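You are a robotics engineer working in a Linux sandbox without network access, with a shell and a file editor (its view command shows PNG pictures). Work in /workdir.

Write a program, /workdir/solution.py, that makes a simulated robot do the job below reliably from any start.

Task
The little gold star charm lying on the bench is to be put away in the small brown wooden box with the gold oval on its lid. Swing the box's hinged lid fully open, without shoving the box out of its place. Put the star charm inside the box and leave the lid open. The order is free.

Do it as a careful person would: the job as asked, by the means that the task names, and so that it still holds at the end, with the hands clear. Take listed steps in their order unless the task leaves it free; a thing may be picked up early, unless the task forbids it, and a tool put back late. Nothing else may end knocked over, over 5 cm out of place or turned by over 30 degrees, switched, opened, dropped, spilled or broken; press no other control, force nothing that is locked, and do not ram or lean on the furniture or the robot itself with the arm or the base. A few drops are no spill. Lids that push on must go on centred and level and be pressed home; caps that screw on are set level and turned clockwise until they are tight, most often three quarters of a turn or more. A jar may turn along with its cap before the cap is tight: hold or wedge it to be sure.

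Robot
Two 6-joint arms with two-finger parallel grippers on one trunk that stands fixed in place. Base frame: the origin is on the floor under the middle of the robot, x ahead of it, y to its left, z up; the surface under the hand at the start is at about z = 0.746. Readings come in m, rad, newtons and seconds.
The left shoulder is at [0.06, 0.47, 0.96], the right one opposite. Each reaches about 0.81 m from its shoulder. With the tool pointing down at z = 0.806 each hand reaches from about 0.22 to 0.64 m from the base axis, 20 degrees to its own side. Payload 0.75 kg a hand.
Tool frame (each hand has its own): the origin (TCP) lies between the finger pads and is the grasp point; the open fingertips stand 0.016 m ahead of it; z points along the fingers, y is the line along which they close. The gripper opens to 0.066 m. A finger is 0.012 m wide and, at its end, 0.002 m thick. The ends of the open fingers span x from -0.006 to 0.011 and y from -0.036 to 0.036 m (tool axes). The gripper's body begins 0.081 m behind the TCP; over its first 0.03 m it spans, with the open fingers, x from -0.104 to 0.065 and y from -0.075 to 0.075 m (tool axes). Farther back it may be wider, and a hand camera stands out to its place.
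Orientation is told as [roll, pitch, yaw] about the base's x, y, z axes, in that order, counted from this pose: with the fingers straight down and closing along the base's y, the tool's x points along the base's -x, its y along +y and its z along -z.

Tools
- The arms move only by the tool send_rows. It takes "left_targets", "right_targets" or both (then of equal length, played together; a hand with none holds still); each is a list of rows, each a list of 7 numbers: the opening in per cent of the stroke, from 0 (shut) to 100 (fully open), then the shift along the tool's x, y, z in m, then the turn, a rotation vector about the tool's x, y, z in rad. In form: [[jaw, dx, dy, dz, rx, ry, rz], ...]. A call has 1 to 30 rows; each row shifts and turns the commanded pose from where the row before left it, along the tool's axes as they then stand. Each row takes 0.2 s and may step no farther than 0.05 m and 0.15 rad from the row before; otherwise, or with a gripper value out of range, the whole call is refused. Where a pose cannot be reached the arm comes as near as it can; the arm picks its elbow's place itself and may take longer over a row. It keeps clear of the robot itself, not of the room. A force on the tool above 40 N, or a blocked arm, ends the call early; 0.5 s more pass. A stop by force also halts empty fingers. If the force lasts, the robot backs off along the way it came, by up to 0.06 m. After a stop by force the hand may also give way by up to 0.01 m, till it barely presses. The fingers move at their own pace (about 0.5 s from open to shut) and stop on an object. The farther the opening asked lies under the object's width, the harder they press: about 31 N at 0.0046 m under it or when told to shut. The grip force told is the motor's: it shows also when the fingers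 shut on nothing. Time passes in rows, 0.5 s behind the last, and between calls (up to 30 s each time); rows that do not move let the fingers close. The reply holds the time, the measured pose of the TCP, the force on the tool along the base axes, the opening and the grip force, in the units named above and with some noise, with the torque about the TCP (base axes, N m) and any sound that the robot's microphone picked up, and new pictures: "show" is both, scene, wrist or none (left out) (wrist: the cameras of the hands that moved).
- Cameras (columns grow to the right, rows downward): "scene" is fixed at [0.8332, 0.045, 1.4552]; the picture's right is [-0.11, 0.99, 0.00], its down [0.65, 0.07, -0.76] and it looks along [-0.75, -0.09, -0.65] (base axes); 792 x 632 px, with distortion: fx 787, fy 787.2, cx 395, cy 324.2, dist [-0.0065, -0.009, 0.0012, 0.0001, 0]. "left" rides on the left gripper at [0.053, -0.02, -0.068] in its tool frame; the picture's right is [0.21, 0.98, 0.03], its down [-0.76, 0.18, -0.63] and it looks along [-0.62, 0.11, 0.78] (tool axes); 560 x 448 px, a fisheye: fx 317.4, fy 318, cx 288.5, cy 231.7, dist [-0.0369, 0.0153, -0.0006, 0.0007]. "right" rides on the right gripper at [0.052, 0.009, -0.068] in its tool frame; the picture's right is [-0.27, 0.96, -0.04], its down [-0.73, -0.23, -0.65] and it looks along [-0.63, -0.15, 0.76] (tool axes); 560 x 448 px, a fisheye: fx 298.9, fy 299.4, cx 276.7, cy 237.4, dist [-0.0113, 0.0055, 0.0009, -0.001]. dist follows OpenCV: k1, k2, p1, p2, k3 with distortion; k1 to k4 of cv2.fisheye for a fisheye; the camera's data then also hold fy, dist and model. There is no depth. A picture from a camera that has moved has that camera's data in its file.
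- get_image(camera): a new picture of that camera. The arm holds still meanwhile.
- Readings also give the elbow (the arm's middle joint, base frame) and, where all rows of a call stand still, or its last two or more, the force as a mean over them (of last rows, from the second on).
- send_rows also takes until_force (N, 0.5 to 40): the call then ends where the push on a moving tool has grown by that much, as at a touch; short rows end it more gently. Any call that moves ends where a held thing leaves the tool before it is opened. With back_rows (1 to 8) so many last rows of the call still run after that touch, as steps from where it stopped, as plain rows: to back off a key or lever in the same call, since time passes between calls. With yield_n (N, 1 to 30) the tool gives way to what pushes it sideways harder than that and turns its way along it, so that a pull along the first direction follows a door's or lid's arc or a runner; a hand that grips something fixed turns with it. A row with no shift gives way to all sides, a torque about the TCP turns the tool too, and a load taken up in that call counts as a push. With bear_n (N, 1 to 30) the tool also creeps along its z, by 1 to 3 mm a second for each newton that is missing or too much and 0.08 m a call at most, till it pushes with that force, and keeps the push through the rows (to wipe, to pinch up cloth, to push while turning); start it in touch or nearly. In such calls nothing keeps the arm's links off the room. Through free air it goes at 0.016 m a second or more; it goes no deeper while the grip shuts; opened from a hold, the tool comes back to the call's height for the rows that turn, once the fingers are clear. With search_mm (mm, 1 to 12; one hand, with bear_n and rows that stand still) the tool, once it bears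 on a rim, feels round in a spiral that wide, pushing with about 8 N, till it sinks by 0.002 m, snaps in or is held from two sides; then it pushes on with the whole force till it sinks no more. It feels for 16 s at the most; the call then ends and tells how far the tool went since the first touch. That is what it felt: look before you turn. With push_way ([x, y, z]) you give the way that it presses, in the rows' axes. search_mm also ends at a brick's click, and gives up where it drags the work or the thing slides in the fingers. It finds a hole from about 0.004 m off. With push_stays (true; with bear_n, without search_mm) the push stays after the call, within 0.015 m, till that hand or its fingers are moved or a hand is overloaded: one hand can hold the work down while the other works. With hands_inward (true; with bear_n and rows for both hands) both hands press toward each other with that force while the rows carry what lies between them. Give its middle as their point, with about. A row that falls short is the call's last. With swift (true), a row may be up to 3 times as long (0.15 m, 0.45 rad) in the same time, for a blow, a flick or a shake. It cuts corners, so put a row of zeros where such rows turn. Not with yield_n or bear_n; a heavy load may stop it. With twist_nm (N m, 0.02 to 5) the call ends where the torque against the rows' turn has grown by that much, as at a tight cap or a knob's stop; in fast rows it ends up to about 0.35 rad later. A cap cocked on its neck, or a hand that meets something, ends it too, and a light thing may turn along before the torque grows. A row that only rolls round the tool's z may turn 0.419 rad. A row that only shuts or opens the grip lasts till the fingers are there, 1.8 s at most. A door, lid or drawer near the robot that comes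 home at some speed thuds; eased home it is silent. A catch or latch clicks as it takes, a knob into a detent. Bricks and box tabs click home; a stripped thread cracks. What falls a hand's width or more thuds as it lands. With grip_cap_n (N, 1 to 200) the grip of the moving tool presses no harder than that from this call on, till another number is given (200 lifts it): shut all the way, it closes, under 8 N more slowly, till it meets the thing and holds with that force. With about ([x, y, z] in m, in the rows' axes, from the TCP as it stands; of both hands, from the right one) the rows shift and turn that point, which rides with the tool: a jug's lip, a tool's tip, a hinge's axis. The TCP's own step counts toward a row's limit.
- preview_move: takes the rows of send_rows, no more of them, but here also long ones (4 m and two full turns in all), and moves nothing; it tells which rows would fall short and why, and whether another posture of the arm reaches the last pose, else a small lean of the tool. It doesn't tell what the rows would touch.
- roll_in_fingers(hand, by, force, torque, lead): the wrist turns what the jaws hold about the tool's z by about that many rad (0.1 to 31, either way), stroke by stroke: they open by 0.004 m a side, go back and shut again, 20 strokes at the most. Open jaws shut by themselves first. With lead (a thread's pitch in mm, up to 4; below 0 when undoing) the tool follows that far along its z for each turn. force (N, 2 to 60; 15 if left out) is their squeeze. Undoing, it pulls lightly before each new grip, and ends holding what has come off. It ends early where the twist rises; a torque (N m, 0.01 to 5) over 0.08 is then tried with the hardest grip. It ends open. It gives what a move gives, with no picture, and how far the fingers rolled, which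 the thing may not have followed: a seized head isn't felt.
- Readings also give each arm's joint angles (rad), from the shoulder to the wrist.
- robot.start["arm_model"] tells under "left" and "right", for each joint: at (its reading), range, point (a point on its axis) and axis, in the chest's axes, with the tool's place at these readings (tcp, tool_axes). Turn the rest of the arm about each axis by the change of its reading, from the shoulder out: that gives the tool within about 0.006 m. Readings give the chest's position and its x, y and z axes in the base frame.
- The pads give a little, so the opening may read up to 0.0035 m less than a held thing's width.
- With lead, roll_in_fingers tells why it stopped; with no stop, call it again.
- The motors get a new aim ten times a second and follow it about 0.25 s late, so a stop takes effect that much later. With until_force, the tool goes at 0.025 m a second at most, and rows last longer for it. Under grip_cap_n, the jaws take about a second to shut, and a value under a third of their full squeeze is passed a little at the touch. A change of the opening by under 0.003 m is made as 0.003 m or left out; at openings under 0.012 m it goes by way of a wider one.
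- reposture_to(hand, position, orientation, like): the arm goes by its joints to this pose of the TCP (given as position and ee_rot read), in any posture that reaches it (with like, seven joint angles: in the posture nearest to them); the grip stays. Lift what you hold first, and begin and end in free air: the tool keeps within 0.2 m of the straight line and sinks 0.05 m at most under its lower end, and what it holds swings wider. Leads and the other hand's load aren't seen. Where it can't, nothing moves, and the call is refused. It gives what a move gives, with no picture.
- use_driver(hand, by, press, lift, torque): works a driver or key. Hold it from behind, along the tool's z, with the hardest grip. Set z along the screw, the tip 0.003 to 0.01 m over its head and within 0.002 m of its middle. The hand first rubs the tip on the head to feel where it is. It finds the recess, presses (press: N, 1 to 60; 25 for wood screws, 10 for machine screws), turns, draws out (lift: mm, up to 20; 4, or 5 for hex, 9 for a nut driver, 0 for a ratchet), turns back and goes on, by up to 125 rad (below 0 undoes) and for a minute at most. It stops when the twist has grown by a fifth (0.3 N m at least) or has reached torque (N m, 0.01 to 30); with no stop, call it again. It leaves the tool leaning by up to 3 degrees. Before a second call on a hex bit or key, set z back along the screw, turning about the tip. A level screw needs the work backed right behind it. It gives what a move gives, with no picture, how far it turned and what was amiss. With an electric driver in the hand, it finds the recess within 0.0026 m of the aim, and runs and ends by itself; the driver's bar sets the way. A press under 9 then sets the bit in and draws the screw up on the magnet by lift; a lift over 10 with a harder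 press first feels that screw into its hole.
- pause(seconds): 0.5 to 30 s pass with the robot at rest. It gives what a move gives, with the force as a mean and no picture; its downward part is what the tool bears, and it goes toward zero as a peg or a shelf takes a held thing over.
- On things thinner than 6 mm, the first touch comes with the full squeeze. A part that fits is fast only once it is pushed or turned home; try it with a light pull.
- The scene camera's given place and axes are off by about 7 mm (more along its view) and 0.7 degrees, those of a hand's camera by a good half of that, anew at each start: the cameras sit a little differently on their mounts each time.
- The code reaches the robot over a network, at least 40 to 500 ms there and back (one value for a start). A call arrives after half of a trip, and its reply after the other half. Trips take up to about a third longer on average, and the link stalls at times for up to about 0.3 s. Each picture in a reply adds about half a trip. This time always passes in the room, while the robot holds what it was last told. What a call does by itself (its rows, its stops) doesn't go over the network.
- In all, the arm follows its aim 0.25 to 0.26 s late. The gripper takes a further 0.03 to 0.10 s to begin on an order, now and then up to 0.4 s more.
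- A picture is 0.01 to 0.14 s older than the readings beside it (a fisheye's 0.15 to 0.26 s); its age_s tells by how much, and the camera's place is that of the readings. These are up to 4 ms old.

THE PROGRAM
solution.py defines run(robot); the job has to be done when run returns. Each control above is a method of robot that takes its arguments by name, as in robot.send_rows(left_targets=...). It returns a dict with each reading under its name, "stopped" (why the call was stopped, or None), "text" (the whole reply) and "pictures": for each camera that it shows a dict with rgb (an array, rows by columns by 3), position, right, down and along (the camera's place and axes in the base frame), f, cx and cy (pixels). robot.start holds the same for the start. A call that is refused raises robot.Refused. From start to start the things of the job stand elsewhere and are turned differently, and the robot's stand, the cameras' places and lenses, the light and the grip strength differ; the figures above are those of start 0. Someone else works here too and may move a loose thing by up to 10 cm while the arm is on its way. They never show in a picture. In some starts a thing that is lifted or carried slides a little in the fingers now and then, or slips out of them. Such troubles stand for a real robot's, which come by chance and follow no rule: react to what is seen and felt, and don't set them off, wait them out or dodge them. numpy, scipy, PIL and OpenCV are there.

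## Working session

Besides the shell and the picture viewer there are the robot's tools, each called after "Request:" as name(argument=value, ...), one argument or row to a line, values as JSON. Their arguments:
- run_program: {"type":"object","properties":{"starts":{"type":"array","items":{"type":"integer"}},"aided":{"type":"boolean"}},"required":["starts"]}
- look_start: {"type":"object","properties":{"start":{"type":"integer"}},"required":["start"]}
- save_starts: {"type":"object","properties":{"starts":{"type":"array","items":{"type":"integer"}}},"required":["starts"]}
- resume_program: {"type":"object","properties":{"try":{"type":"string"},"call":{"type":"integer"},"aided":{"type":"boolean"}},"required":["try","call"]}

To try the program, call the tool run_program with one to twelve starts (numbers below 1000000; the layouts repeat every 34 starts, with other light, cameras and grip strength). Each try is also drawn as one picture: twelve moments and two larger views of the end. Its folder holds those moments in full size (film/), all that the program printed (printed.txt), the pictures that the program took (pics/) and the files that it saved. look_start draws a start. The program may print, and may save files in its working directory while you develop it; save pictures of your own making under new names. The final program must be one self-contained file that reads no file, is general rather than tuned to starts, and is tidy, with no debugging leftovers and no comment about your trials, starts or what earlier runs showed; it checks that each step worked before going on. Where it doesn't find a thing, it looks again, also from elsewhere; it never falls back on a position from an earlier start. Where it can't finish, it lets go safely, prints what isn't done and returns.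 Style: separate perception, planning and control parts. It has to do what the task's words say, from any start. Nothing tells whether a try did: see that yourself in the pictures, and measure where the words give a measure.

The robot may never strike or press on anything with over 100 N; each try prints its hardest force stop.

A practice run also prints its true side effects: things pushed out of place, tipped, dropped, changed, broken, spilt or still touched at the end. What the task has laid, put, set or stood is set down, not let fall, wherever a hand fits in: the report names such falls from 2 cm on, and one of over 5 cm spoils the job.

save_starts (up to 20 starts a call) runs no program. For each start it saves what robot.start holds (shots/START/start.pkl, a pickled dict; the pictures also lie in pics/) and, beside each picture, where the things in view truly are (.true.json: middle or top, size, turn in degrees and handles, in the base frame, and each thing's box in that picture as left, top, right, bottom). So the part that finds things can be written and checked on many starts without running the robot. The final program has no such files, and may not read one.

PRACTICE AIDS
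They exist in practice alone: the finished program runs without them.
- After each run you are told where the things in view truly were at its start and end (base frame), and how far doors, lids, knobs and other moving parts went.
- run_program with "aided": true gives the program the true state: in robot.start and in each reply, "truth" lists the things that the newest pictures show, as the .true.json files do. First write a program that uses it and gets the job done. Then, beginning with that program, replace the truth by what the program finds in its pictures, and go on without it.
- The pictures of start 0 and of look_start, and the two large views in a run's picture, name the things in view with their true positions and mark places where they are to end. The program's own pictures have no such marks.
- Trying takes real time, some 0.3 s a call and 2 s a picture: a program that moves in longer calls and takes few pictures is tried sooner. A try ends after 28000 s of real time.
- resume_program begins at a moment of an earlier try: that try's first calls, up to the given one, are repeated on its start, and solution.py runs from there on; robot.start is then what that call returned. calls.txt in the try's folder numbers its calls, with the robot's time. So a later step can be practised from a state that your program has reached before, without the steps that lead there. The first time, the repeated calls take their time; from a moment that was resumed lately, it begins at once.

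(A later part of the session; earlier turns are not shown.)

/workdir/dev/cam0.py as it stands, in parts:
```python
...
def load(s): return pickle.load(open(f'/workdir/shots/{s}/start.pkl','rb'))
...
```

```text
truly, parts that move: music box lid turns from 0 (shut) to 100 (open) degrees: 7.7 at the start, 7.5 to 100 on the way, 100 at the end; music box crank turns from 0 (shut) to 360 (open) degrees: 0.5 at the start, 0.5 to 0.7 on the way, 0.7 at the end; nail drill switch slides from 0 (shut) to 8 (open) mm: 0 at the start, 0 to 0 on the way, 0 at the end; brush washer key slides from 0 (shut) to 2 (open) mm: -0 at the start, -0 to -0 on the way, -0 at the end; bag sealer arm turns from 0 (shut) to 18 (open) degrees: -0 at the start, -0 to -0 on the way, -0 at the end; music box swan turns from 0 (shut) to 360 (open) degrees: 0 at the start, -0.6 to 0 on the way, -0.6 at the end; brush washer mat turns from 0 (shut) to 360 (open) degrees: -0 at the start, -0 to -0 on the way, -0 at the end; wax warmer dial turns from 0 (shut) to 120 (open) degrees: 0 at the start, 0 to 0 on the way, 0 at the end
Setback: the work is not where it was.
Setback: the left hand was stopped: stopped in row 10 (left hand): the held thing left the tool; the commanded pose is now the measured one.
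Setback: the left hand was stopped: stopped in row 20 (left hand): the held thing left the tool; the commanded pose is now the measured one.
The lid is open and the star lies in the box.

start 437: the program ran to its end; ended at 199 s after 90 calls; force stops 0; side effects: none; picture: runs/063_start437/film.png
truly, at the start (base frame, m): music box lid middle [0.389, 0.083, 0.833], turned to 10.2 degrees (shut 0.0, open 100.0); star charm middle [0.264, -0.224, 0.761], turned -152.0 degrees; music box middle [0.39, 0.083, 0.789], turned 92.0 degrees; music box swan middle [0.39, 0.083, 0.793], turned to 0.0 degrees (shut 0.0, open 360.0); brush washer key middle [0.482, -0.155, 0.786], slid to -0.0 (shut 0.0, open 0.002); nail drill bit middle [0.41, 0.199, 0.769], turned to 0.0 degrees (shut 0.0, open 360.0); music box crank middle [0.451, 0.102, 0.788], turned to 0.5 degrees (shut 0.0, open 360.0); nail drill switch middle [0.439, 0.286, 0.787], slid to 0.0 (shut 0.0, open 0.008); nail drill middle [0.438, 0.282, 0.77], turned -108.0 degrees; brush washer mat middle [0.545, -0.182, 0.791], turned to -0.0 degrees (shut 0.0, open 360.0); nail polish cap middle [0.562, 0.246, 0.813], turned -100.0 degrees; brush washer middle [0.532, -0.176, 0.796], turned -113.0 degrees; ring middle [0.539, 0.12, 0.765], turned -88.0 degrees; make-up brush middle [0.558, -0.095, 0.768], turned -1.0 degrees; nail polish bottle middle [0.562, 0.246, 0.781], turned -100.0 degrees; make-up brush middle [0.558, -0.065, 0.768], turned -1.0 degrees
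truly, at the end (base frame, m): music box lid middle [0.334, 0.08, 0.864], turned to 97.8 degrees (shut 0.0, open 100.0); star charm middle [0.388, 0.052, 0.789], turned -131.0 degrees; music box middle [0.386, 0.081, 0.789], turned 90.0 degrees; bag sealer arm middle [0.404, -0.586, 0.824], turned to -0.0 degrees (shut 0.0, open 18.0); nail drill switch middle [0.439, 0.286, 0.787], slid to 0.0 (shut 0.0, open 0.008); loose nail tip middle [0.486, 0.401, 0.76], turned 34.0 degrees; packing board middle [0.325, -0.583, 0.77], turned -90.0 degrees; water jug middle [0.539, -0.343, 0.82], turned -111.0 degrees; emery board middle [0.486, 0.501, 0.76], turned -88.0 degrees; nail drill middle [0.438, 0.282, 0.77], turned -108.0 degrees; gel brush pot middle [0.573, 0.42, 0.8], turned -91.0 degrees; loose nail tip middle [0.521, 0.39, 0.76], turned -71.0 degrees; bag sealer middle [0.403, -0.604, 0.783], turned -91.0 degrees; nail polish cap middle [0.597, 0.345, 0.813], turned -115.0 degrees; emery board middle [0.52, 0.515, 0.76], turned -98.0 degrees; loose nail tip middle [0.541, 0.458, 0.76], turned -36.0 degrees
truly, parts that move: music box lid turns from 0 (shut) to 100 (open) degrees: 10.2 at the start, 10 to 97.9 on the way, 97.8 at the end; music box swan turns from 0 (shut) to 360 (open) degrees: 0 at the start, 0 to 1.2 on the way, 1.2 at the end; brush washer key slides from 0 (shut) to 2 (open) mm: -0 at the start, -0 to -0 on the way, -0 at the end; nail drill bit turns from 0 (shut) to 360 (open) degrees: 0 at the start, 0 to 0 on the way, 0 at the end; music box crank turns from 0 (shut) to 360 (open) degrees: 0.5 at the start, 0.4 to 0.6 on the way, 0.6 at the end; nail drill switch slides from 0 (shut) to 8 (open) mm: 0 at the start, 0 to 0 on the way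, 0 at the end; brush washer mat turns from 0 (shut) to 360 (open) degrees: -0 at the start, -0 to -0 on the way, -0 at the end; bag sealer arm turns from 0 (shut) to 18 (open) degrees: -0 at the start, -0 to -0 on the way, -0 at the end
Setback: the work is not where it was.
The lid is open and the star lies in the box.

start 438: the program ran to its end; ended at 185 s after 90 calls; force stops 0; side effects: none; picture: runs/063_start438/film.png
truly, at the start (base frame, m): music box lid middle [0.308, 0.016, 0.831], turned to 10.9 degrees (shut 0.0, open 100.0); star charm middle [0.345, -0.175, 0.758], turned 32.0 degrees; music box middle [0.307, 0.017, 0.786], turned -151.0 degrees; music box crank middle [0.262, 0.063, 0.785], turned to 0.5 degrees (shut 0.0, open 360.0); ring middle [0.466, 0.116, 0.762], turned -90.0 degrees; nail drill switch middle [0.474, 0.249, 0.785], slid to 0.0 (shut 0.0, open 0.008); nail drill bit middle [0.481, 0.157, 0.767], turned to 0.0 degrees (shut 0.0, open 360.0); nail drill middle [0.474, 0.245, 0.768], turned -85.0 degrees; bangle middle [0.485, 0.059, 0.764], turned -90.0 degrees; ring dish middle [0.484, 0.076, 0.761], turned -90.0 degrees; ring middle [0.505, 0.117, 0.763], turned -90.0 degrees; felt cleaning pad middle [0.533, 0.187, 0.769]; nail polish cap middle [0.56, 0.246, 0.81], turned -60.0 degrees; brush washer key middle [0.419, -0.169, 0.783], slid to -0.0 (shut 0.0, open 0.002); nail polish bottle middle [0.56, 0.246, 0.779], turned -60.0 degrees; nail polish cap middle [0.562, 0.31, 0.81], turned -89.0 degrees
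truly, at the end (base frame, m): music box lid middle [0.334, -0.034, 0.861], turned to 98.3 degrees (shut 0.0, open 100.0); music box middle [0.309, 0.012, 0.786], turned -151.0 degrees; bag sealer arm middle [0.347, -0.58, 0.822], turned to -0.0 degrees (shut 0.0, open 18.0); gel brush middle [0.541, 0.435, 0.835], turned -92.0 degrees; gel brush middle [0.54, 0.408, 0.835], turned -92.0 degrees; water jug middle [0.488, -0.341, 0.818], turned -112.0 degrees; loose nail tip middle [0.453, 0.404, 0.757], turned 33.0 degrees; emery board middle [0.456, 0.504, 0.757], turned -89.0 degrees; gel brush pot middle [0.541, 0.421, 0.798], turned -92.0 degrees; loose nail tip middle [0.488, 0.393, 0.757], turned -72.0 degrees; tin of wax middle [0.537, -0.419, 0.772], turned -92.0 degrees; packing board middle [0.268, -0.575, 0.767], turned -92.0 degrees; bag sealer middle [0.346, -0.598, 0.781], turned -92.0 degrees; emery board middle [0.49, 0.518, 0.757], turned -99.0 degrees; tin of wax middle [0.535, -0.494, 0.772], turned -92.0 degrees; loose nail tip middle [0.51, 0.46, 0.757], turned -37.0 degrees
truly, parts that move: music box lid turns from 0 (shut) to 100 (open) degrees: 10.9 at the start, 10.7 to 98.3 on the way, 98.3 at the end; music box crank turns from 0 (shut) to 360 (open) degrees: 0.5 at the start, 0.5 to 1.3 on the way, 1.3 at the end; nail drill switch slides from 0 (shut) to 8 (open) mm: 0 at the start, 0 to 0 on the way, 0 at the end; nail drill bit turns from 0 (shut) to 360 (open) degrees: 0 at the start, 0 to 0 on the way, 0 at the end; brush washer key slides from 0 (shut) to 2 (open) mm: -0 at the start, -0 to -0 on the way, -0 at the end; bag sealer arm turns from 0 (shut) to 18 (open) degrees: -0 at the start, -0 to -0 on the way, -0 at the end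; brush washer mat turns from 0 (shut) to 360 (open) degrees: -0 at the start, -0 to -0 on the way, -0 at the end; music box swan turns from 0 (shut) to 360 (open) degrees: 0 at the start, -0.2 to 0 on the way, -0.2 at the end
The lid is open and the star lies in the box.

start 439: the program ran to its end; ended at 214 s after 86 calls; force stops 0; side effects: none; picture: runs/063_start439/film.png
truly, at the start (base frame, m): music box lid middle [0.284, 0.198, 0.822], turned to 19.2 degrees (shut 0.0, open 100.0); star charm middle [0.305, 0.035, 0.743], turned 43.0 degrees; music box middle [0.287, 0.199, 0.771], turned 115.0 degrees; music box swan middle [0.287, 0.199, 0.775], turned to 0.0 degrees (shut 0.0, open 360.0); brush washer key middle [0.497, -0.081, 0.768], slid to -0.0 (shut 0.0, open 0.002); music box crank middle [0.336, 0.241, 0.77], turned to 0.5 degrees (shut 0.0, open 360.0); make-up brush middle [0.507, 0.009, 0.75], turned 17.0 degrees; nail drill switch middle [0.401, 0.38, 0.77], slid to 0.0 (shut 0.0, open 0.008); brush washer mat middle [0.564, -0.073, 0.773], turned to -0.0 degrees (shut 0.0, open 360.0); nail drill bit middle [0.377, 0.291, 0.751], turned to 0.0 degrees (shut 0.0, open 360.0); brush washer middle [0.55, -0.075, 0.779], turned -84.0 degrees; nail drill middle [0.4, 0.376, 0.753], turned -105.0 degrees; nail polish cap middle [0.506, 0.415, 0.795], turned -56.0 degrees; make-up brush middle [0.55, 0.056, 0.75], turned 6.0 degrees; make-up brush middle [0.547, 0.086, 0.75], turned 6.0 degrees; gel brush middle [0.51, 0.526, 0.82], turned -84.0 degrees
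truly, at the end (base frame, m): music box lid middle [0.239, 0.177, 0.846], turned to 99.2 degrees (shut 0.0, open 100.0); star charm middle [0.257, 0.218, 0.771], turned -55.0 degrees; music box middle [0.287, 0.199, 0.771], turned 115.0 degrees; bag sealer arm middle [0.457, -0.479, 0.806], turned to -0.0 degrees (shut 0.0, open 18.0); nail drill switch middle [0.401, 0.38, 0.77], slid to 0.0 (shut 0.0, open 0.008); packing board middle [0.379, -0.486, 0.752], turned -84.0 degrees; nail drill middle [0.4, 0.376, 0.753], turned -105.0 degrees; bag sealer middle [0.459, -0.497, 0.766], turned -84.0 degrees; gel brush pot middle [0.508, 0.539, 0.783], turned -84.0 degrees; loose nail tip middle [0.46, 0.504, 0.742], turned -64.0 degrees; nail drill bit middle [0.377, 0.291, 0.751], turned to 0.0 degrees (shut 0.0, open 360.0); music box crank middle [0.336, 0.241, 0.769], turned to 4.0 degrees (shut 0.0, open 360.0); loose nail tip middle [0.472, 0.574, 0.742], turned -29.0 degrees; emery board middle [0.444, 0.628, 0.742], turned -91.0 degrees; felt cleaning pad middle [0.533, 0.306, 0.753]; music box swan middle [0.287, 0.199, 0.775], turned to 0.0 degrees (shut 0.0, open 360.0)
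truly, parts that move: music box lid turns from 0 (shut) to 100 (open) degrees: 19.2 at the start, 19.1 to 99.2 on the way, 99.2 at the end; music box swan turns from 0 (shut) to 360 (open) degrees: 0 at the start, 0 to 0 on the way, 0 at the end; brush washer key slides from 0 (shut) to 2 (open) mm: -0 at the start, -0 to -0 on the way, -0 at the end; music box crank turns from 0 (shut) to 360 (open) degrees: 0.5 at the start, 0.5 to 4 on the way, 4 at the end; nail drill switch slides from 0 (shut) to 8 (open) mm: 0 at the start, 0 to 0 on the way, 0 at the end; brush washer mat turns from 0 (shut) to 360 (open) degrees: -0 at the start, -0 to -0 on the way, -0 at the end; nail drill bit turns from 0 (shut) to 360 (open) degrees: 0 at the start, 0 to 0 on the way, 0 at the end; bag sealer arm turns from 0 (shut) to 18 (open) degrees: -0 at the start, -0 to -0 on the way, -0 at the end
Setback: there is no room for this grip on the star.
The lid is open and the star lies in the box.

start 440: the program ran to its end; ended at 181 s after 101 calls; force stops 0; side effects: none; picture: runs/063_start440/film.png
truly, at the start (base frame, m): music box lid middle [0.375, -0.007, 0.833], turned to 8.3 degrees (shut 0.0, open 100.0); star charm middle [0.341, -0.206, 0.762], turned 131.0 degrees; music box middle [0.375, -0.007, 0.79], turned 38.0 degrees; music box crank middle [0.427, -0.046, 0.789], turned to 0.5 degrees (shut 0.0, open 360.0); nail drill bit middle [0.463, 0.161, 0.77], turned to 0.0 degrees (shut 0.0, open 360.0); nail drill switch middle [0.48, 0.251, 0.789], slid to 0.0 (shut 0.0, open 0.008); nail drill middle [0.48, 0.248, 0.772], turned -101.0 degrees; brush washer key middle [0.445, -0.268, 0.787], slid to -0.0 (shut 0.0, open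 0.002); brush washer mat middle [0.508, -0.242, 0.793], turned to -0.0 degrees (shut 0.0, open 360.0); brush washer middle [0.495, -0.247, 0.798], turned -68.0 degrees; felt cleaning pad middle [0.613, 0.133, 0.772]; water jug middle [0.538, -0.391, 0.822], turned -115.0 degrees; ring middle [0.619, 0.077, 0.766], turned -107.0 degrees
truly, at the end (base frame, m): music box lid middle [0.34, 0.036, 0.865], turned to 98.8 degrees (shut 0.0, open 100.0); star charm middle [0.337, -0.018, 0.79], turned 151.0 degrees; music box middle [0.372, -0.006, 0.79], turned 37.0 degrees; bag sealer arm middle [0.384, -0.622, 0.826], turned to -0.0 degrees (shut 0.0, open 18.0); packing board middle [0.306, -0.613, 0.809], turned -95.0 degrees; water jug middle [0.538, -0.391, 0.822], turned -115.0 degrees; brush washer key middle [0.445, -0.268, 0.787], slid to -0.0 (shut 0.0, open 0.002); gel brush middle [0.635, 0.38, 0.839], turned -95.0 degrees; nail drill switch middle [0.48, 0.251, 0.789], slid to 0.0 (shut 0.0, open 0.008); emery board middle [0.553, 0.454, 0.761], turned -92.0 degrees; gel brush middle [0.633, 0.353, 0.839], turned -95.0 degrees; bag sealer middle [0.382, -0.64, 0.785], turned -95.0 degrees; loose nail tip middle [0.545, 0.355, 0.761], turned 30.0 degrees; tin of wax middle [0.583, -0.472, 0.776], turned -95.0 degrees; nail drill middle [0.48, 0.248, 0.772], turned -101.0 degrees; brush washer mat middle [0.508, -0.242, 0.793], turned to -0.0 degrees (shut 0.0, open 360.0)
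truly, parts that move: music box lid turns from 0 (shut) to 100 (open) degrees: 8.3 at the start, 8.2 to 98.8 on the way, 98.8 at the end; music box crank turns from 0 (shut) to 360 (open) degrees: 0.5 at the start, 0.5 to 15.9 on the way, 15.9 at the end; nail drill bit turns from 0 (shut) to 360 (open) degrees: 0 at the start, 0 to 0 on the way, 0 at the end; nail drill switch slides from 0 (shut) to 8 (open) mm: 0 at the start, 0 to 0 on the way, 0 at the end; brush washer key slides from 0 (shut) to 2 (open) mm: -0 at the start, -0 to -0 on the way, -0 at the end; brush washer mat turns from 0 (shut) to 360 (open) degrees: -0 at the start, -0 to -0 on the way, -0 at the end; music box swan turns from 0 (shut) to 360 (open) degrees: 0 at the start, -0.2 to 45.8 on the way, 45.8 at the end; wax warmer dial turns from 0 (shut) to 120 (open) degrees: 0 at the start, 0 to 0 on the way, 0 at the end
Setback: the work is not where it was.
The lid is open and the star lies in the box.

start 441: the program ran to its end; ended at 151 s after 79 calls; force stops 0; side effects: none; picture: runs/063_start441/film.png
truly, at the start (base frame, m): music box lid middle [0.33, 0.248, 0.824], turned to 15.7 degrees (shut 0.0, open 100.0); star charm middle [0.408, 0.026, 0.747], turned 2.0 degrees; music box middle [0.328, 0.248, 0.775], turned -79.0 degrees; music box swan middle [0.328, 0.248, 0.779], turned to 0.0 degrees (shut 0.0, open 360.0); music box crank middle [0.27, 0.219, 0.774], turned to 0.5 degrees (shut 0.0, open 360.0); nail drill bit middle [0.384, 0.323, 0.756], turned to 0.0 degrees (shut 0.0, open 360.0); brush washer key middle [0.471, -0.122, 0.772], slid to -0.0 (shut 0.0, open 0.002); nail drill switch middle [0.457, 0.38, 0.774], slid to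 0.0 (shut 0.0, open 0.008); nail drill middle [0.454, 0.378, 0.757], turned -142.0 degrees; nail polish cap middle [0.531, 0.311, 0.799], turned -38.0 degrees; gel brush middle [0.544, 0.48, 0.824], turned -90.0 degrees; loose nail tip middle [0.454, 0.44, 0.747], turned 38.0 degrees; brush washer mat middle [0.539, -0.121, 0.778], turned to -0.0 degrees (shut 0.0, open 360.0); gel brush middle [0.544, 0.507, 0.824], turned -90.0 degrees; brush washer middle [0.525, -0.121, 0.783], turned -90.0 degrees; make-up brush middle [0.538, 0.009, 0.754], turned 0.0 degrees
truly, at the end (base frame, m): music box lid middle [0.383, 0.255, 0.85], turned to 99.5 degrees (shut 0.0, open 100.0); star charm middle [0.36, 0.224, 0.775], turned -71.0 degrees; music box middle [0.331, 0.245, 0.775], turned -79.0 degrees; bag sealer arm middle [0.392, -0.514, 0.811], turned to -0.0 degrees (shut 0.0, open 18.0); packing board middle [0.313, -0.513, 0.794], turned -89.0 degrees; gel brush middle [0.544, 0.48, 0.824], turned -90.0 degrees; gel brush middle [0.544, 0.507, 0.824], turned -90.0 degrees; nail drill switch middle [0.457, 0.38, 0.774], slid to 0.0 (shut 0.0, open 0.008); nail drill middle [0.454, 0.378, 0.757], turned -142.0 degrees; bag sealer middle [0.392, -0.532, 0.77], turned -90.0 degrees; loose nail tip middle [0.454, 0.44, 0.747], turned 38.0 degrees; nail drill bit middle [0.384, 0.323, 0.756], turned to 0.0 degrees (shut 0.0, open 360.0); nail polish cap middle [0.569, 0.419, 0.799], turned -114.0 degrees; nail polish cap middle [0.531, 0.311, 0.799], turned -38.0 degrees; gel brush pot middle [0.544, 0.494, 0.787], turned -90.0 degrees; loose nail tip middle [0.492, 0.464, 0.747], turned -70.0 degrees
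truly, parts that move: music box lid turns from 0 (shut) to 100 (open) degrees: 15.7 at the start, 15.5 to 99.5 on the way, 99.5 at the end; music box swan turns from 0 (shut) to 360 (open) degrees: 0 at the start, -0.2 to 0 on the way, -0.2 at the end; music box crank turns from 0 (shut) to 360 (open) degrees: 0.5 at the start, 0.5 to 0.9 on the way, 0.9 at the end; nail drill bit turns from 0 (shut) to 360 (open) degrees: 0 at the start, 0 to 0 on the way, 0 at the end; brush washer key slides from 0 (shut) to 2 (open) mm: -0 at the start, -0 to -0 on the way, -0 at the end; nail drill switch slides from 0 (shut) to 8 (open) mm: 0 at the start, 0 to 0 on the way, 0 at the end; brush washer mat turns from 0 (shut) to 360 (open) degrees: -0 at the start, -0 to -0 on the way, -0 at the end; bag sealer arm turns from 0 (shut) to 18 (open) degrees: -0 at the start, -0 to -0 on the way, -0 at the end
The lid is open and the star lies in the box.
```

```bash
cd /workdir && cut -c1-200 runs/063_start432/out.txt; cat > dev/cr.py <<'E'
import pickle,sys
for r in sys.argv[1:]:
    L=pickle.load(open(f'runs/{r.replace("_","_start")}/log.pkl','rb'))['log'];pc=0;ps=0;print(r)
    for i,e in enumerate(L):
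        T={x['name']:x for x in e['r'].get('truth') or []}
        c=T.get('music box crank',{}).get('now');s=T.get('music box swan',{}).get('now')
        if (c is not None and abs(c-pc)>.6) or (s is not None and abs(s-ps)>3):
            print(' ',i+1,round(e['r'].get('clock',0)),e.get('h'),e['tag'],'crank',c,'swan',s,'lid',T.get('music box lid',{}).get('now'),T.get('music box',{}).get('centre'),T.get('music box',{}).get('tilt'))
            pc=pc if c is None else c;ps=ps if s is None else s
E
python dev/cr.py 063_431 063_440; sed -n 205,301p src/21_plan.py
```

```text
4 r travel<travel<park at [ 367.9 -442.8 1039.3] miss [-2.1 -2.8 -0.7] w 66.0 F [14.  2.  6.]  lid 5.3 box [0.356, 0.276, 0.774] -17.0 t0 star [0.377, -0.141, 0.746] t0
5 l travel<travel<view_from_above at [377.6 290.3 921.5] miss [-0.2  0.1 -1.1] w 66.0 F [-14.   8.  -1.]  lid 5.3 box [0.356, 0.276, 0.774] -17.0 t0 star [0.377, -0.141, 0.746] t0
   sight 6 left 0.87 [ 9.3 -7.3 -4. ] [ 0.1 -1.2  0.1] lid 3.4 box [357.7 284.3 742.2] -107.7  lid 5.3 box [0.356, 0.276, 0.774] -17.0 t0 star [0.377, -0.141, 0.746] t0
   k lid_would_bar 6 False 
7 l travel<travel<has_come_ajar at [314.8 212.9 852.5] miss [ 2.2  0.5 -0.3] w 66.0 F [ 4. -2.  6.]  lid 5.3 box [0.356, 0.276, 0.774] -17.0 t0 star [0.377, -0.141, 0.746] t0
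   sight 8 left 0.83 [ 3.2 -7.1  5.8] [-0.1 -1.  -0.1] lid 3.1 box [353.  274.1 745.8] -106.9  lid 5.3 box [0.356, 0.276, 0.774] -17.0 t0 star [0.377, -0.141, 0.746] t0
   k slit_depth 8 0.78 facing 0.60 a 3.1  lid 5.3 box [0.356, 0.276, 0.774] -17.0 t0 star [0.377, -0.141, 0.746] t0 
9 l travel<travel<park at [ 369.2  438.7 1041.3] miss [-0.8 -1.4  1.2] w 66.0 F [ 1. -2. -9.]  lid 5.3 box [0.356, 0.276, 0.774] -17.0 t0 star [0.377, -0.141, 0.746] t0
11 r travel<travel<view_from_above at [313.7 206.6 894.4] miss [0.2 0.9 1.9] w 66.0 F [ -7. -25.   1.]  lid 5.3 box [0.356, 0.276, 0.774] -17.0 t0 star [0.377, -0.141, 0.746] t0
   sight 12 right 0.84 [2.4 4.9 0.6] [ 0.2  0.6 -1.1] lid 4.1 box [355.5 278.3 745.4] -107.2  lid 5.3 box [0.356, 0.276, 0.774] -17.0 t0 star [0.377, -0.141, 0.746] t0
   k plan_unlatch 12 None 
   !! Setback 12 the hands cannot both reach the box
14 r travel<travel<park at [ 369.3 -439.8 1039. ] miss [-0.7  0.2 -0.9] w 66.0 F [14.  2.  3.]  lid 5.3 box [0.356, 0.276, 0.774] -17.0 t0 star [0.377, -0.141, 0.746] t0
15 l travel<travel<has_come_ajar at [312.1 206.8 851.5] miss [1.4 0.7 1. ] w 66.0 F [ 4. -2.  6.]  lid 5.3 box [0.356, 0.276, 0.774] -17.0 t0 star [0.377, -0.141, 0.746] t0
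   sight 16 left 0.87 [ 0.6 -1.2  0.6] [-0.2 -0.3  0.5] lid 3.5 box [355.3 278.  745.2] -106.9  lid 5.3 box [0.356, 0.276, 0.774] -17.0 t0 star [0.377, -0.141, 0.746] t0
   k slit_depth 16 0.81 facing 0.63 a 3.5  lid 5.3 box [0.356, 0.276, 0.774] -17.0 t0 star [0.377, -0.141, 0.746] t0 
   k plan_unlatch 16 None 
   !! Setback 16 the hands cannot both reach the box
17 l travel<travel<has_come_ajar at [310.9 206.6 849.7] miss [ 0.   0.8 -0.7] w 66.0 F [ 11. -10.  -0.]  lid 5.3 box [0.356, 0.276, 0.774] -17.0 t0 star [0.377, -0.141, 0.746] t0
   sight 18 left 0.86 [ 0.1 -0.2 -0.1] [-0.2 -0.2 -0. ] lid 3.5 box [355.  278.2 745. ] -106.9  lid 5.3 box [0.356, 0.276, 0.774] -17.0 t0 star [0.377, -0.141, 0.746] t0
   k slit_depth 18 0.79 facing 0.64 a 3.5  lid 5.3 box [0.356, 0.276, 0.774] -17.0 t0 star [0.377, -0.141, 0.746] t0 
   k plan_unlatch 18 None 
   !! Setback 18 the hands cannot both reach the box
19 l travel<travel<has_come_ajar at [310.8 208.3 848.1] miss [ 0.3  2.4 -2.1] w 66.0 F [ 11. -14.  -2.]  lid 5.3 box [0.356, 0.276, 0.774] -17.0 t0 star [0.377, -0.141, 0.746] t0
   sight 20 left 0.86 [ 0.2  0.  -0.1] [-0.2 -0.3 -0.1] lid 3.5 box [354.6 278.6 744.9] -107.0  lid 5.3 box [0.356, 0.276, 0.774] -17.0 t0 star [0.377, -0.141, 0.746] t0
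   k slit_depth 20 0.81 facing 0.64 a 3.5  lid 5.3 box [0.356, 0.276, 0.774] -17.0 t0 star [0.377, -0.141, 0.746] t0 
   k plan_unlatch 20 None 
   !! Setback 20 the hands cannot both reach the box
21 l travel<travel<park at [ 369.8  440.  1040.3] miss [-0.2  0.   0.2] w 66.0 F [ -0.  -1. -10.]  lid 5.3 box [0.356, 0.276, 0.774] -17.0 t0 star [0.377, -0.141, 0.746] t0
cpu 6.9
063_431
  36 74 right glide<settle<holding_down crank 0.7 swan None lid 0.0 [0.275, 0.056, 0.78] 0
  75 132 left set_jaws<swing_lid<open_lid crank 1.4 swan -0.0 lid 2.5 [0.275, 0.056, 0.78] 0
  89 156 left set_jaws<swing_lid<open_lid crank 9.5 swan 26.4 lid 43.2 [0.277, 0.049, 0.78] 0
  91 160 left set_jaws<swing_lid<open_lid crank 17.4 swan 61.3 lid 69.1 [0.277, 0.049, 0.78] 0
063_440
  19 42 right set_jaws<swing_lid<open_lid crank 0.7 swan 0.0 lid 34.5 [0.374, -0.008, 0.79] 0
  33 65 right set_jaws<swing_lid<open_lid crank 15.5 swan 43.3 lid 61.7 [0.372, -0.009, 0.79] 0
        out = (1 - entered) * stand_off + 0.0036 * (1 - entered) ** 2
        place = (WALL_TOUCH + [out, aside, up + 0.03 * self.lean]) * [1, self.wall, 1]
        return box.pose @ Pose(place - axes @ corner, axes)

    def before_box(self, box, up):
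        return self.pose(box, 0.0, -0.002 - 0.2 * min(up, 0.03), up)

    def way_in(self, box):
        """The one finger comes to lean on the tab, then the other swings in around the box's corner."""
        return [self.pose(box, 0.0, 0.0035), self.pose(box, 0.5, 0.0035), self.pose(box, 1.0, 0.0025)]

    def axis(self, box):
        return -self.wall * box.front

    def wall_finger(self, pose):
        return pose.to_world([0, -self.wall * self.camera_side * STROKE / 2, 0])

    def twisted(self, box, pose, angle):
        return pose.turned_about(self.wall_finger(pose), angle * self.axis(box))

    def twist_of(self, pose):
        """How far the tab's finger has been turned up above the other."""
        return np.arcsin(self.wall * self.camera_side * pose.axes[2, 1])

    def swung_out(self, box, pose):
        """Turned about the tab till the other finger is off the wall."""
        return pose.turned_about(box.tab, min(-0.15, 0.4 * self.lean - 0.15) * self.wall * UP)

    def way_out(self, box, pose):
        """From wherever the grip has got to: off the wall, off the tab, and up."""
        drift = pose.to_world(self.pose(box).to_local(box.tab)) - box.tab
        off_wall = self.way_in(box)[0].shifted(level(drift) + max(drift[2], 0.002) * UP)
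        away = 0.012 * box.front - 0.007 * self.wall * box.side
        above = self.before_box(box, 0.055).shifted(level(drift) + away / 3)
        return [off_wall, off_wall.shifted(away + 0.003 * UP), above]


@dataclass(frozen=True)
class Hold:
    """Shut fingertips set on the lid just in front of the hinge, where pressing holds the box but not the lid."""
    hand: str
    axes: np.ndarray
    end: int  # of the hinge, along the box's y

    def pose(self, box):
        corners = (np.vstack([finger_section(0, side, 0) for side in (-1, 1)]) - FINGERTIP) @ self.axes.T
        lowest = np.average(corners, axis=0, weights=np.exp(-corners[:, 2] / 0.0005))
        return Pose(box.lid.to_world([0.006, 0.05 * self.end, LID[1][2]]) - lowest, self.axes)


def firmest_press(joints):
    """The most force (N) to press down with, such that friction on top of it stays under the robot's limit."""
    friction = 8 + 10 / np.sin(joints[2] / 2 + 1e-6)
    return float(np.sqrt(np.clip((FORCE_LIMIT - 2) ** 2 - friction ** 2, 0, HOLDING_FORCE ** 2)))


def straddle_options(model, box, wall):
    """The straddles that this arm can make, each with its cost."""
    for side, lean in itertools.product((1, -1), STRADDLE_LEANS):
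        straddle = Straddle(model.hand, side, wall, lean)
        pose = straddle.pose(box)
        stages = [straddle.before_box(box, APPROACH), pose, straddle.twisted(box, pose, MOST_TWIST)]
        strain = max(map(model.strain, stages))
        if np.isfinite(strain):
            stretch = max(0.0, STRETCHED - model.joints_for(pose)[2])
            awkwardness = 100 * stretch ** 2 + 12 * abs(lean) + 40 * lean ** 2
            yield strain + awkwardness + cramping(model, pose, STROKE, box), straddle


def hold_options(model, box, end):
    """The holds that this arm can make, each with its cost."""
    for axes in leaning_axes((0, 0.2, 0.4, 0.6, 0.8, 1.0)):
        hold = Hold(model.hand, axes, end)
        pose = hold.pose(box)
        strain = max(model.strain(pose), model.strain(pose.shifted(APPROACH * UP)))
        if np.isfinite(strain):
            weakness = HOLDING_FORCE - firmest_press(model.joints_for(pose))
            no_room_to_press = 2 * crowding(model.clearance(pose, 0, [PLATFORM]), 0.06)  # the aim lies that far below
            yield strain + lean_of(pose) ** 2 + 0.4 * weakness + no_room_to_press + cramping(model, pose, 0, box), hold


def plan_unlatch(models, box):
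    """A straddle for one hand and a hold for the other, clear of each other; None if there are none."""
    pairs, bulk = [], {}
    for twister, wall in itertools.product(HANDS, (1, -1)):
        twists = list(straddle_options(models[twister], box, wall))
        bulk.update({straddle: models[twister].blocks(straddle.pose(box), STROKE) for _, straddle in twists})
        pairs += itertools.product(twists, hold_options(models[other_hand(twister)], box, -wall) if twists else [])

    def closeness(pair):
        (_, straddle), (_, hold) = pair
        return crowding(models[hold.hand].clearance(hold.pose(box), 0, bulk[straddle]), 0.025)

    pair, _ = cheapest(pairs, lambda pair: pair[0][0] + pair[1][0], closeness)
    return pair and (pair[0][1], pair[1][1])
```

```bash
cd /workdir && for r in 063_start431 063_start440; do echo == $r; grep -e swing_lid -e "k held" -e plan_stroke -e sight runs/$r/out.txt | grep -v "limber\|travel" | sed 's/ star .*//' | cut -c1-200 | sed -n '/plan_stroke/,$p' | head -30; done; python - <<'E'
import pickle
for r,a,b in (('063_start431',73,96),('063_start440',17,38)):
  L=pickle.load(open(f'runs/{r}/log.pkl','rb'))['log']
  for i,e in list(enumerate(L))[a:b]:
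    T={x['name']:x for x in e['r'].get('truth') or []}
    print(i+1,e['tag'][:30],T.get('music box crank',{}).get('now'),T.get('music box swan',{}).get('now'))
E
ls -d runs/*_start24 runs/*_start58 runs/*_start92 runs/*_start126 runs/*_start160 2>/dev/null
```

```text
== 063_start431
   k plan_stroke 65 Stroke(hand='left', camera_side=1, slant=0, lean=np.float64(0.575), begin=np.float64(0.06646870404733853), end=np.float64(0.905898978020834)) 
   sight 71 left 0.85 [-3.8 -5.3 -0. ] [-0.4  0.4 -0.8] lid 3.7 box [278.6  54.5 746.9] 91.0  lid 2.5 box [0.275, 0.056, 0.78] -178.0 t0
   sight 73 left 0.79 [ 0.  -0.9  0.9] [-0.6  0.3 -0.2] lid 3.8 box [279.2  55.  746.1] 90.8  lid 2.5 box [0.275, 0.056, 0.78] -178.0 t0
74 l glide<swing_lid<open_lid at [277.8 103.2 814.6] miss [-0.7  0.4 -0.7] w 36.0 F [-8. 10.  5.]  lid 2.6 box [0.275, 0.056, 0.78] -178.0 t0
75 l set_jaws<swing_lid<open_lid at [279.1 102.6 814.1]  w 15.8 F [-9. 10.  4.]  lid 2.5 box [0.275, 0.056, 0.78] -178.0 t0
76 l glide<carry_lid<swing_lid at [282.7  72.2 878.7] miss [ 3.1  2.5 -1. ] w 15.8 F [-7. 20. -0.]  lid 48.9 box [0.274, 0.054, 0.78] -178.0 t0
77 l set_jaws<swing_lid<open_lid at [281.9  72.  878.7]  w 35.7 F [-5. 13.  3.]  lid 48.8 box [0.275, 0.054, 0.78] -178.0 t0
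78 l glide<swing_lid<open_lid at [279.9  58.8 915.7] miss [-1.7 -2.1 -1.4] w 35.7 F [-9. 22. -5.]  lid 48.8 box [0.275, 0.054, 0.78] -178.0 t0
   sight 79 left 0.84 [5.  0.6 1.1] [-0.  -0.1  0.9] lid 50.4 box [283.3  54.  745.3] 91.6  lid 48.8 box [0.275, 0.054, 0.78] -178.0 t0
   k plan_stroke 79 Stroke(hand='left', camera_side=1, slant=0, lean=np.float64(0.325), begin=np.float64(0.8795227238601268), end=np.float64(1.3124259879272282)) 
   sight 85 left 0.87 [ 0.8 -2.  -7. ] [ 0.4  0.2 -0. ] lid 50.9 box [288.2  46.4 741. ] 91.8  lid 48.8 box [0.275, 0.054, 0.78] -178.0 t0
   sight 87 left 0.8 [ 0.   0.3 -0.4] [ 0.2  0.  -0.2] lid 51.1 box [288.2  46.3 741. ] 91.7  lid 48.8 box [0.275, 0.054, 0.78] -178.0 t0
88 l glide<swing_lid<open_lid at [288.   59.1 877.5] miss [ 0.3 -0.6  3.2] w 35.7 F [-8. 13.  5.]  lid 44.8 box [0.275, 0.052, 0.782] -178.0 t3
89 l set_jaws<swing_lid<open_lid at [287.1  57.9 875.2]  w 15.5 F [-8. 11.  2.]  lid 43.2 box [0.277, 0.049, 0.78] -179.0 t0
90 l glide<carry_lid<swing_lid at [287.4  23.1 892.2] miss [-0.5 -1.4  0.9] w 15.8 F [-10.  21.  -1.]  lid 69.5 box [0.277, 0.049, 0.78] -179.0 t0
91 l set_jaws<swing_lid<open_lid at [285.8  22.5 892.1]  w 35.7 F [-11.  20.  -1.]  lid 69.1 box [0.277, 0.049, 0.78] -178.0 t0
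92 l glide<swing_lid<open_lid at [284.7  17.1 929.9] miss [-1.2 -1.1 -1.8] w 35.7 F [-4. 12. -0.]  lid 69.1 box [0.277, 0.049, 0.78] -178.0 t0
   sight 93 left 0.86 [ 2.7 -5.9 -3.2] [-0.1 -0.1  0.1] lid 69.7 box [290.2  41.9 742. ] 91.8  lid 69.1 box [0.277, 0.049, 0.78] -178.0 t0
   k plan_stroke 93 Stroke(hand='left', camera_side=1, slant=0, lean=np.float64(0.575), begin=np.float64(1.217257289021131), end=np.float64(1.7453292519943295)) 
   sight 99 left 0.86 [-3.5  0.9  6.9] [-0.1  0.1 -1. ] lid 69.5 box [284.4  46.9 745.5] 90.7  lid 69.1 box [0.277, 0.049, 0.78] -178.0 t0
   sight 101 left 0.86 [-0.4 -0.4  1.8] [-0.   0.1  0.2] lid 69.4 box [284.2  47.  746. ] 90.8  lid 69.1 box [0.277, 0.049, 0.78] -178.0 t0
102 l glide<swing_lid<open_lid at [285.3  34.  893.3] miss [ 1.   0.2 -0.1] w 35.7 F [-7. 12.  2.]  lid 69.1 box [0.277, 0.049, 0.78] -178.0 t0
103 l set_jaws<swing_lid<open_lid at [284.6  32.9 893.4]  w 15.8 F [-6. 11.  3.]  lid 69.0 box [0.277, 0.049, 0.78] -178.0 t0
104 l glide<carry_lid<swing_lid at [286.9  -5.9 897.2] miss [ 1.7 -0.1 -0.3] w 15.8 F [-9. 20. -1.]  lid 95.1 box [0.277, 0.049, 0.78] -178.0 t0
   k held 105 0.87 guess 95.0 seen 95.2  lid 95.2 box [0.277, 0.049, 0.78] -178.0 t0
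106 l glide<carry_lid<swing_lid at [287.2 -13.  895.9] miss [ 0.2 -0.5 -0.2] w 15.8 F [-10.  21.  -3.]  lid 99.7 box [0.277, 0.049, 0.78] -178.0 t0
107 l set_jaws<swing_lid<open_lid at [286.4 -13.3 895.7]  w 36.0 F [-4. 11.  1.]  lid 99.7 box [0.277, 0.049, 0.78] -178.0 t0
108 l glide<swing_lid<open_lid at [285.  -11.8 930.6] miss [-1.1 -0.4 -4.9] w 36.0 F [-0.  2. -8.]  lid 99.7 box [0.277, 0.049, 0.78] -178.0 t0
   sight 109 left 0.87 [ 1.8  1.2 -0.3] [0.  0.1 0.1] lid 100.2 box [285.6  47.7 745.9] 91.0  lid 99.7 box [0.277, 0.049, 0.78] -178.0 t0
   sight 137 right 0.79 [-7.8  3.1 -3.4] [-0.  -0.1  0.3] lid 100.2 box [282.7  48.2 745.6] 90.9  lid 99.7 box [0.277, 0.049, 0.78] -178.0 t0
== 063_start440
   k plan_stroke 6 Stroke(hand='right', camera_side=1, slant=0.15, lean=np.float64(0.325), begin=np.float64(0.18200214761119146), end=np.float64(0.7031111824055708)) 
   sight 13 right 0.83 [-10.8   0.7  -8.5] [-0.9 -0.3  1.4] lid 11.7 box [368.6  -5.9 749.7] -50.1  lid 8.3 box [0.375, -0.007, 0.79] 38.0 t0
   sight 15 right 0.8 [-0.8  1.4  1.5] [-0.  -0.1  0.1] lid 11.2 box [367.9  -4.9 750.3] -50.0  lid 8.3 box [0.375, -0.007, 0.79] 38.0 t0
16 r glide<swing_lid<open_lid at [398.9 -38.7 833.4] miss [0.5 1.8 2.5] w 36.0 F [-7. -7.  4.]  lid 8.3 box [0.375, -0.007, 0.79] 38.0 t0
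17 r set_jaws<swing_lid<open_lid at [399.2 -38.7 831.6]  w 16.1 F [-8. -9.  1.]  lid 8.2 box [0.376, -0.007, 0.79] 39.0 t0
18 r glide<carry_lid<swing_lid at [390.9 -26.  875.1] miss [ 4.3 -2.4  2.6] w 16.1 F [ -7. -15.  -0.]  lid 34.8 box [0.375, -0.008, 0.79] 38.0 t0
19 r set_jaws<swing_lid<open_lid at [390.1 -25.5 875.1]  w 36.0 F [ -8. -17.  -0.]  lid 34.5 box [0.374, -0.008, 0.79] 37.0 t0
20 r glide<swing_lid<open_lid at [377.2 -20.8 911.4] miss [-3.1  2.6 -2.4] w 36.0 F [ 2.  1. -7.]  lid 34.5 box [0.374, -0.008, 0.79] 37.0 t0
   sight 21 right 0.83 [6.3 1.3 6.6] [-0.1 -0.6 -1.7] lid 37.1 box [371.3  -2.5 746.3] -51.0  lid 34.5 box [0.374, -0.008, 0.79] 37.0 t0
   k plan_stroke 21 Stroke(hand='right', camera_side=1, slant=0.15, lean=np.float64(0.575), begin=np.float64(0.6475283374092902), end=np.float64(1.1964287947018097)) 
   sight 27 right 0.88 [-5.3 -3.7 -6. ] [-0.4  0.3 -1.2] lid 36.5 box [369.6  -4.2 745.7] -51.6  lid 34.5 box [0.374, -0.008, 0.79] 37.0 t0
   sight 29 right 0.79 [-0.7  0.3  0.2] [-0.2  0.1  0.1] lid 35.9 box [369.5  -3.8 746. ] -51.4  lid 34.5 box [0.374, -0.008, 0.79] 37.0 t0
30 r glide<swing_lid<open_lid at [388.4 -26.3 863.8] miss [0.1 0.3 1.5] w 36.4 F [-6. -8.  5.]  lid 34.5 box [0.374, -0.008, 0.79] 37.0 t0
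31 r set_jaws<swing_lid<open_lid at [388.9 -25.  862.5]  w 16.8 F [-6. -6.  3.]  lid 34.0 box [0.375, -0.007, 0.79] 38.0 t0
32 r glide<carry_lid<swing_lid at [368.3   4.8 894.5] miss [ 4.  -1.1  1.9] w 16.4 F [-10. -19.  -3.]  lid 65.0 box [0.375, -0.008, 0.79] 37.0 t0
33 r set_jaws<swing_lid<open_lid at [369.1   5.3 895.3]  w 35.3 F [-4. -9.  2.]  lid 61.7 box [0.372, -0.009, 0.79] 37.0 t0
34 r glide<swing_lid<open_lid at [362.6   2.8 930.8] miss [-2.4  1.6 -4. ] w 35.7 F [ 1.  0. -8.]  lid 61.7 box [0.372, -0.009, 0.79] 37.0 t0
   sight 35 right 0.87 [1.9 0.2 3.6] [-0.1 -0.2 -0. ] lid 63.1 box [370.2  -3.9 746.8] -51.4  lid 61.7 box [0.372, -0.009, 0.79] 37.0 t0
   k plan_stroke 35 Stroke(hand='right', camera_side=1, slant=0.15, lean=np.float64(0.825), begin=np.float64(1.1009250916155202), end=np.float64(1.7453292519943295)) 
   sight 41 right 0.84 [-4.1 -1.2 -2.6] [-0.2  0.2 -0.5] lid 63.1 box [368.1  -4.  746.3] -51.6  lid 61.7 box [0.372, -0.009, 0.79] 37.0 t0
   sight 43 right 0.83 [ 0.3  0.5 -0. ] [ 0.1 -0.  -0.3] lid 63.1 box [368.2  -3.6 746.2] -51.9  lid 61.7 box [0.372, -0.009, 0.79] 37.0 t0
44 r glide<swing_lid<open_lid at [366.8   0.6 891.3] miss [1.  0.5 1.4] w 35.7 F [-12. -13.   2.]  lid 61.8 box [0.372, -0.009, 0.79] 37.0 t0
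45 r set_jaws<swing_lid<open_lid at [366.7   1.9 890.7]  w 16.8 F [-14. -11.  -1.]  lid 62.1 box [0.373, -0.007, 0.79] 36.0 t0
46 r glide<carry_lid<swing_lid at [338.7  40.6 899.3] miss [1.8 0.8 1.1] w 16.8 F [-13. -22.  -4.]  lid 92.9 box [0.372, -0.006, 0.79] 37.0 t0
   k held 47 0.88 guess 95.0 seen 94.1  lid 92.9 box [0.372, -0.006, 0.79] 37.0 t0
48 r glide<carry_lid<swing_lid at [333.1  47.4 898.4] miss [-0.4  0.2  0.4] w 16.8 F [-11. -20.  -3.]  lid 98.6 box [0.372, -0.006, 0.79] 37.0 t0
49 r set_jaws<swing_lid<open_lid at [333.7  48.1 899.1]  w 35.7 F [ -8. -15.  -1.]  lid 98.8 box [0.372, -0.006, 0.79] 37.0 t0
50 r glide<swing_lid<open_lid at [333.9  39.9 934.8] miss [-0.6 -0.  -3.4] w 35.7 F [ 0. -1. -8.]  lid 98.8 box [0.372, -0.006, 0.79] 37.0 t0
   sight 51 right 0.87 [2.6 4.9 1.5] [-0.1  0.1  1. ] lid 99.8 box [369.8   0.7 748.3] -51.3  lid 98.8 box [0.372, -0.006, 0.79] 37.0 t0
   sight 92 right 0.88 [-0.2 -1.6 -0.6] [-0.1  0.1  0.6] lid 100.2 box [369.7  -0.4 748.5] -50.8  lid 98.8 box [0.372, -0.006, 0.79] 37.0 t0
74 glide<swing_lid<open_lid 1.2 0.0
75 set_jaws<swing_lid<open_lid 1.4 -0.0
76 glide<carry_lid<swing_lid 1.4 -0.0
77 set_jaws<swing_lid<open_lid 1.5 -0.0
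78 glide<swing_lid<open_lid 1.5 -0.0
79 look<dlook<sight_box 1.5 -0.0
80 travel<travel<home_in 1.5 -0.0
81 limber<home_in<swing_lid 1.5 -0.0
82 limber<home_in<swing_lid 1.5 -0.0
83 limber<home_in<swing_lid 1.5 -0.0
84 limber<home_in<swing_lid 1.5 -0.0
85 look<dlook<sight_box 1.5 -0.0
86 glide<settle<<lambda> 1.5 -0.0
87 look<dlook<sight_box 1.5 -0.0
88 glide<swing_lid<open_lid 1.5 -0.0
89 set_jaws<swing_lid<open_lid 9.5 26.4
90 glide<carry_lid<swing_lid 9.5 26.4
91 set_jaws<swing_lid<open_lid 17.4 61.3
92 glide<swing_lid<open_lid 17.4 61.3
93 look<dlook<sight_box 17.4 61.3
94 travel<travel<home_in 17.4 61.3
95 limber<home_in<swing_lid 17.4 61.3
96 limber<home_in<swing_lid 17.4 61.3
18 glide<carry_lid<swing_lid 0.6 -0.0
19 set_jaws<swing_lid<open_lid 0.7 0.0
20 glide<swing_lid<open_lid 0.7 0.0
21 look<dlook<sight_box 0.7 0.0
22 travel<travel<home_in 0.7 0.0
23 limber<home_in<swing_lid 0.7 0.0
24 limber<home_in<swing_lid 0.7 0.0
25 limber<home_in<swing_lid 0.7 0.0
26 limber<home_in<swing_lid 0.7 0.0
27 look<dlook<sight_box 0.7 0.0
28 glide<settle<<lambda> 0.7 0.0
29 look<dlook<sight_box 0.7 0.0
30 glide<swing_lid<open_lid 0.7 -0.0
31 set_jaws<swing_lid<open_lid 1.1 -0.2
32 glide<carry_lid<swing_lid 1.1 -0.2
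33 set_jaws<swing_lid<open_lid 15.5 43.3
34 glide<swing_lid<open_lid 15.5 43.3
35 look<dlook<sight_box 15.5 43.3
36 travel<travel<home_in 15.5 43.3
37 limber<home_in<swing_lid 15.5 43.3
38 limber<home_in<swing_lid 15.5 43.3
runs/051_start24
```

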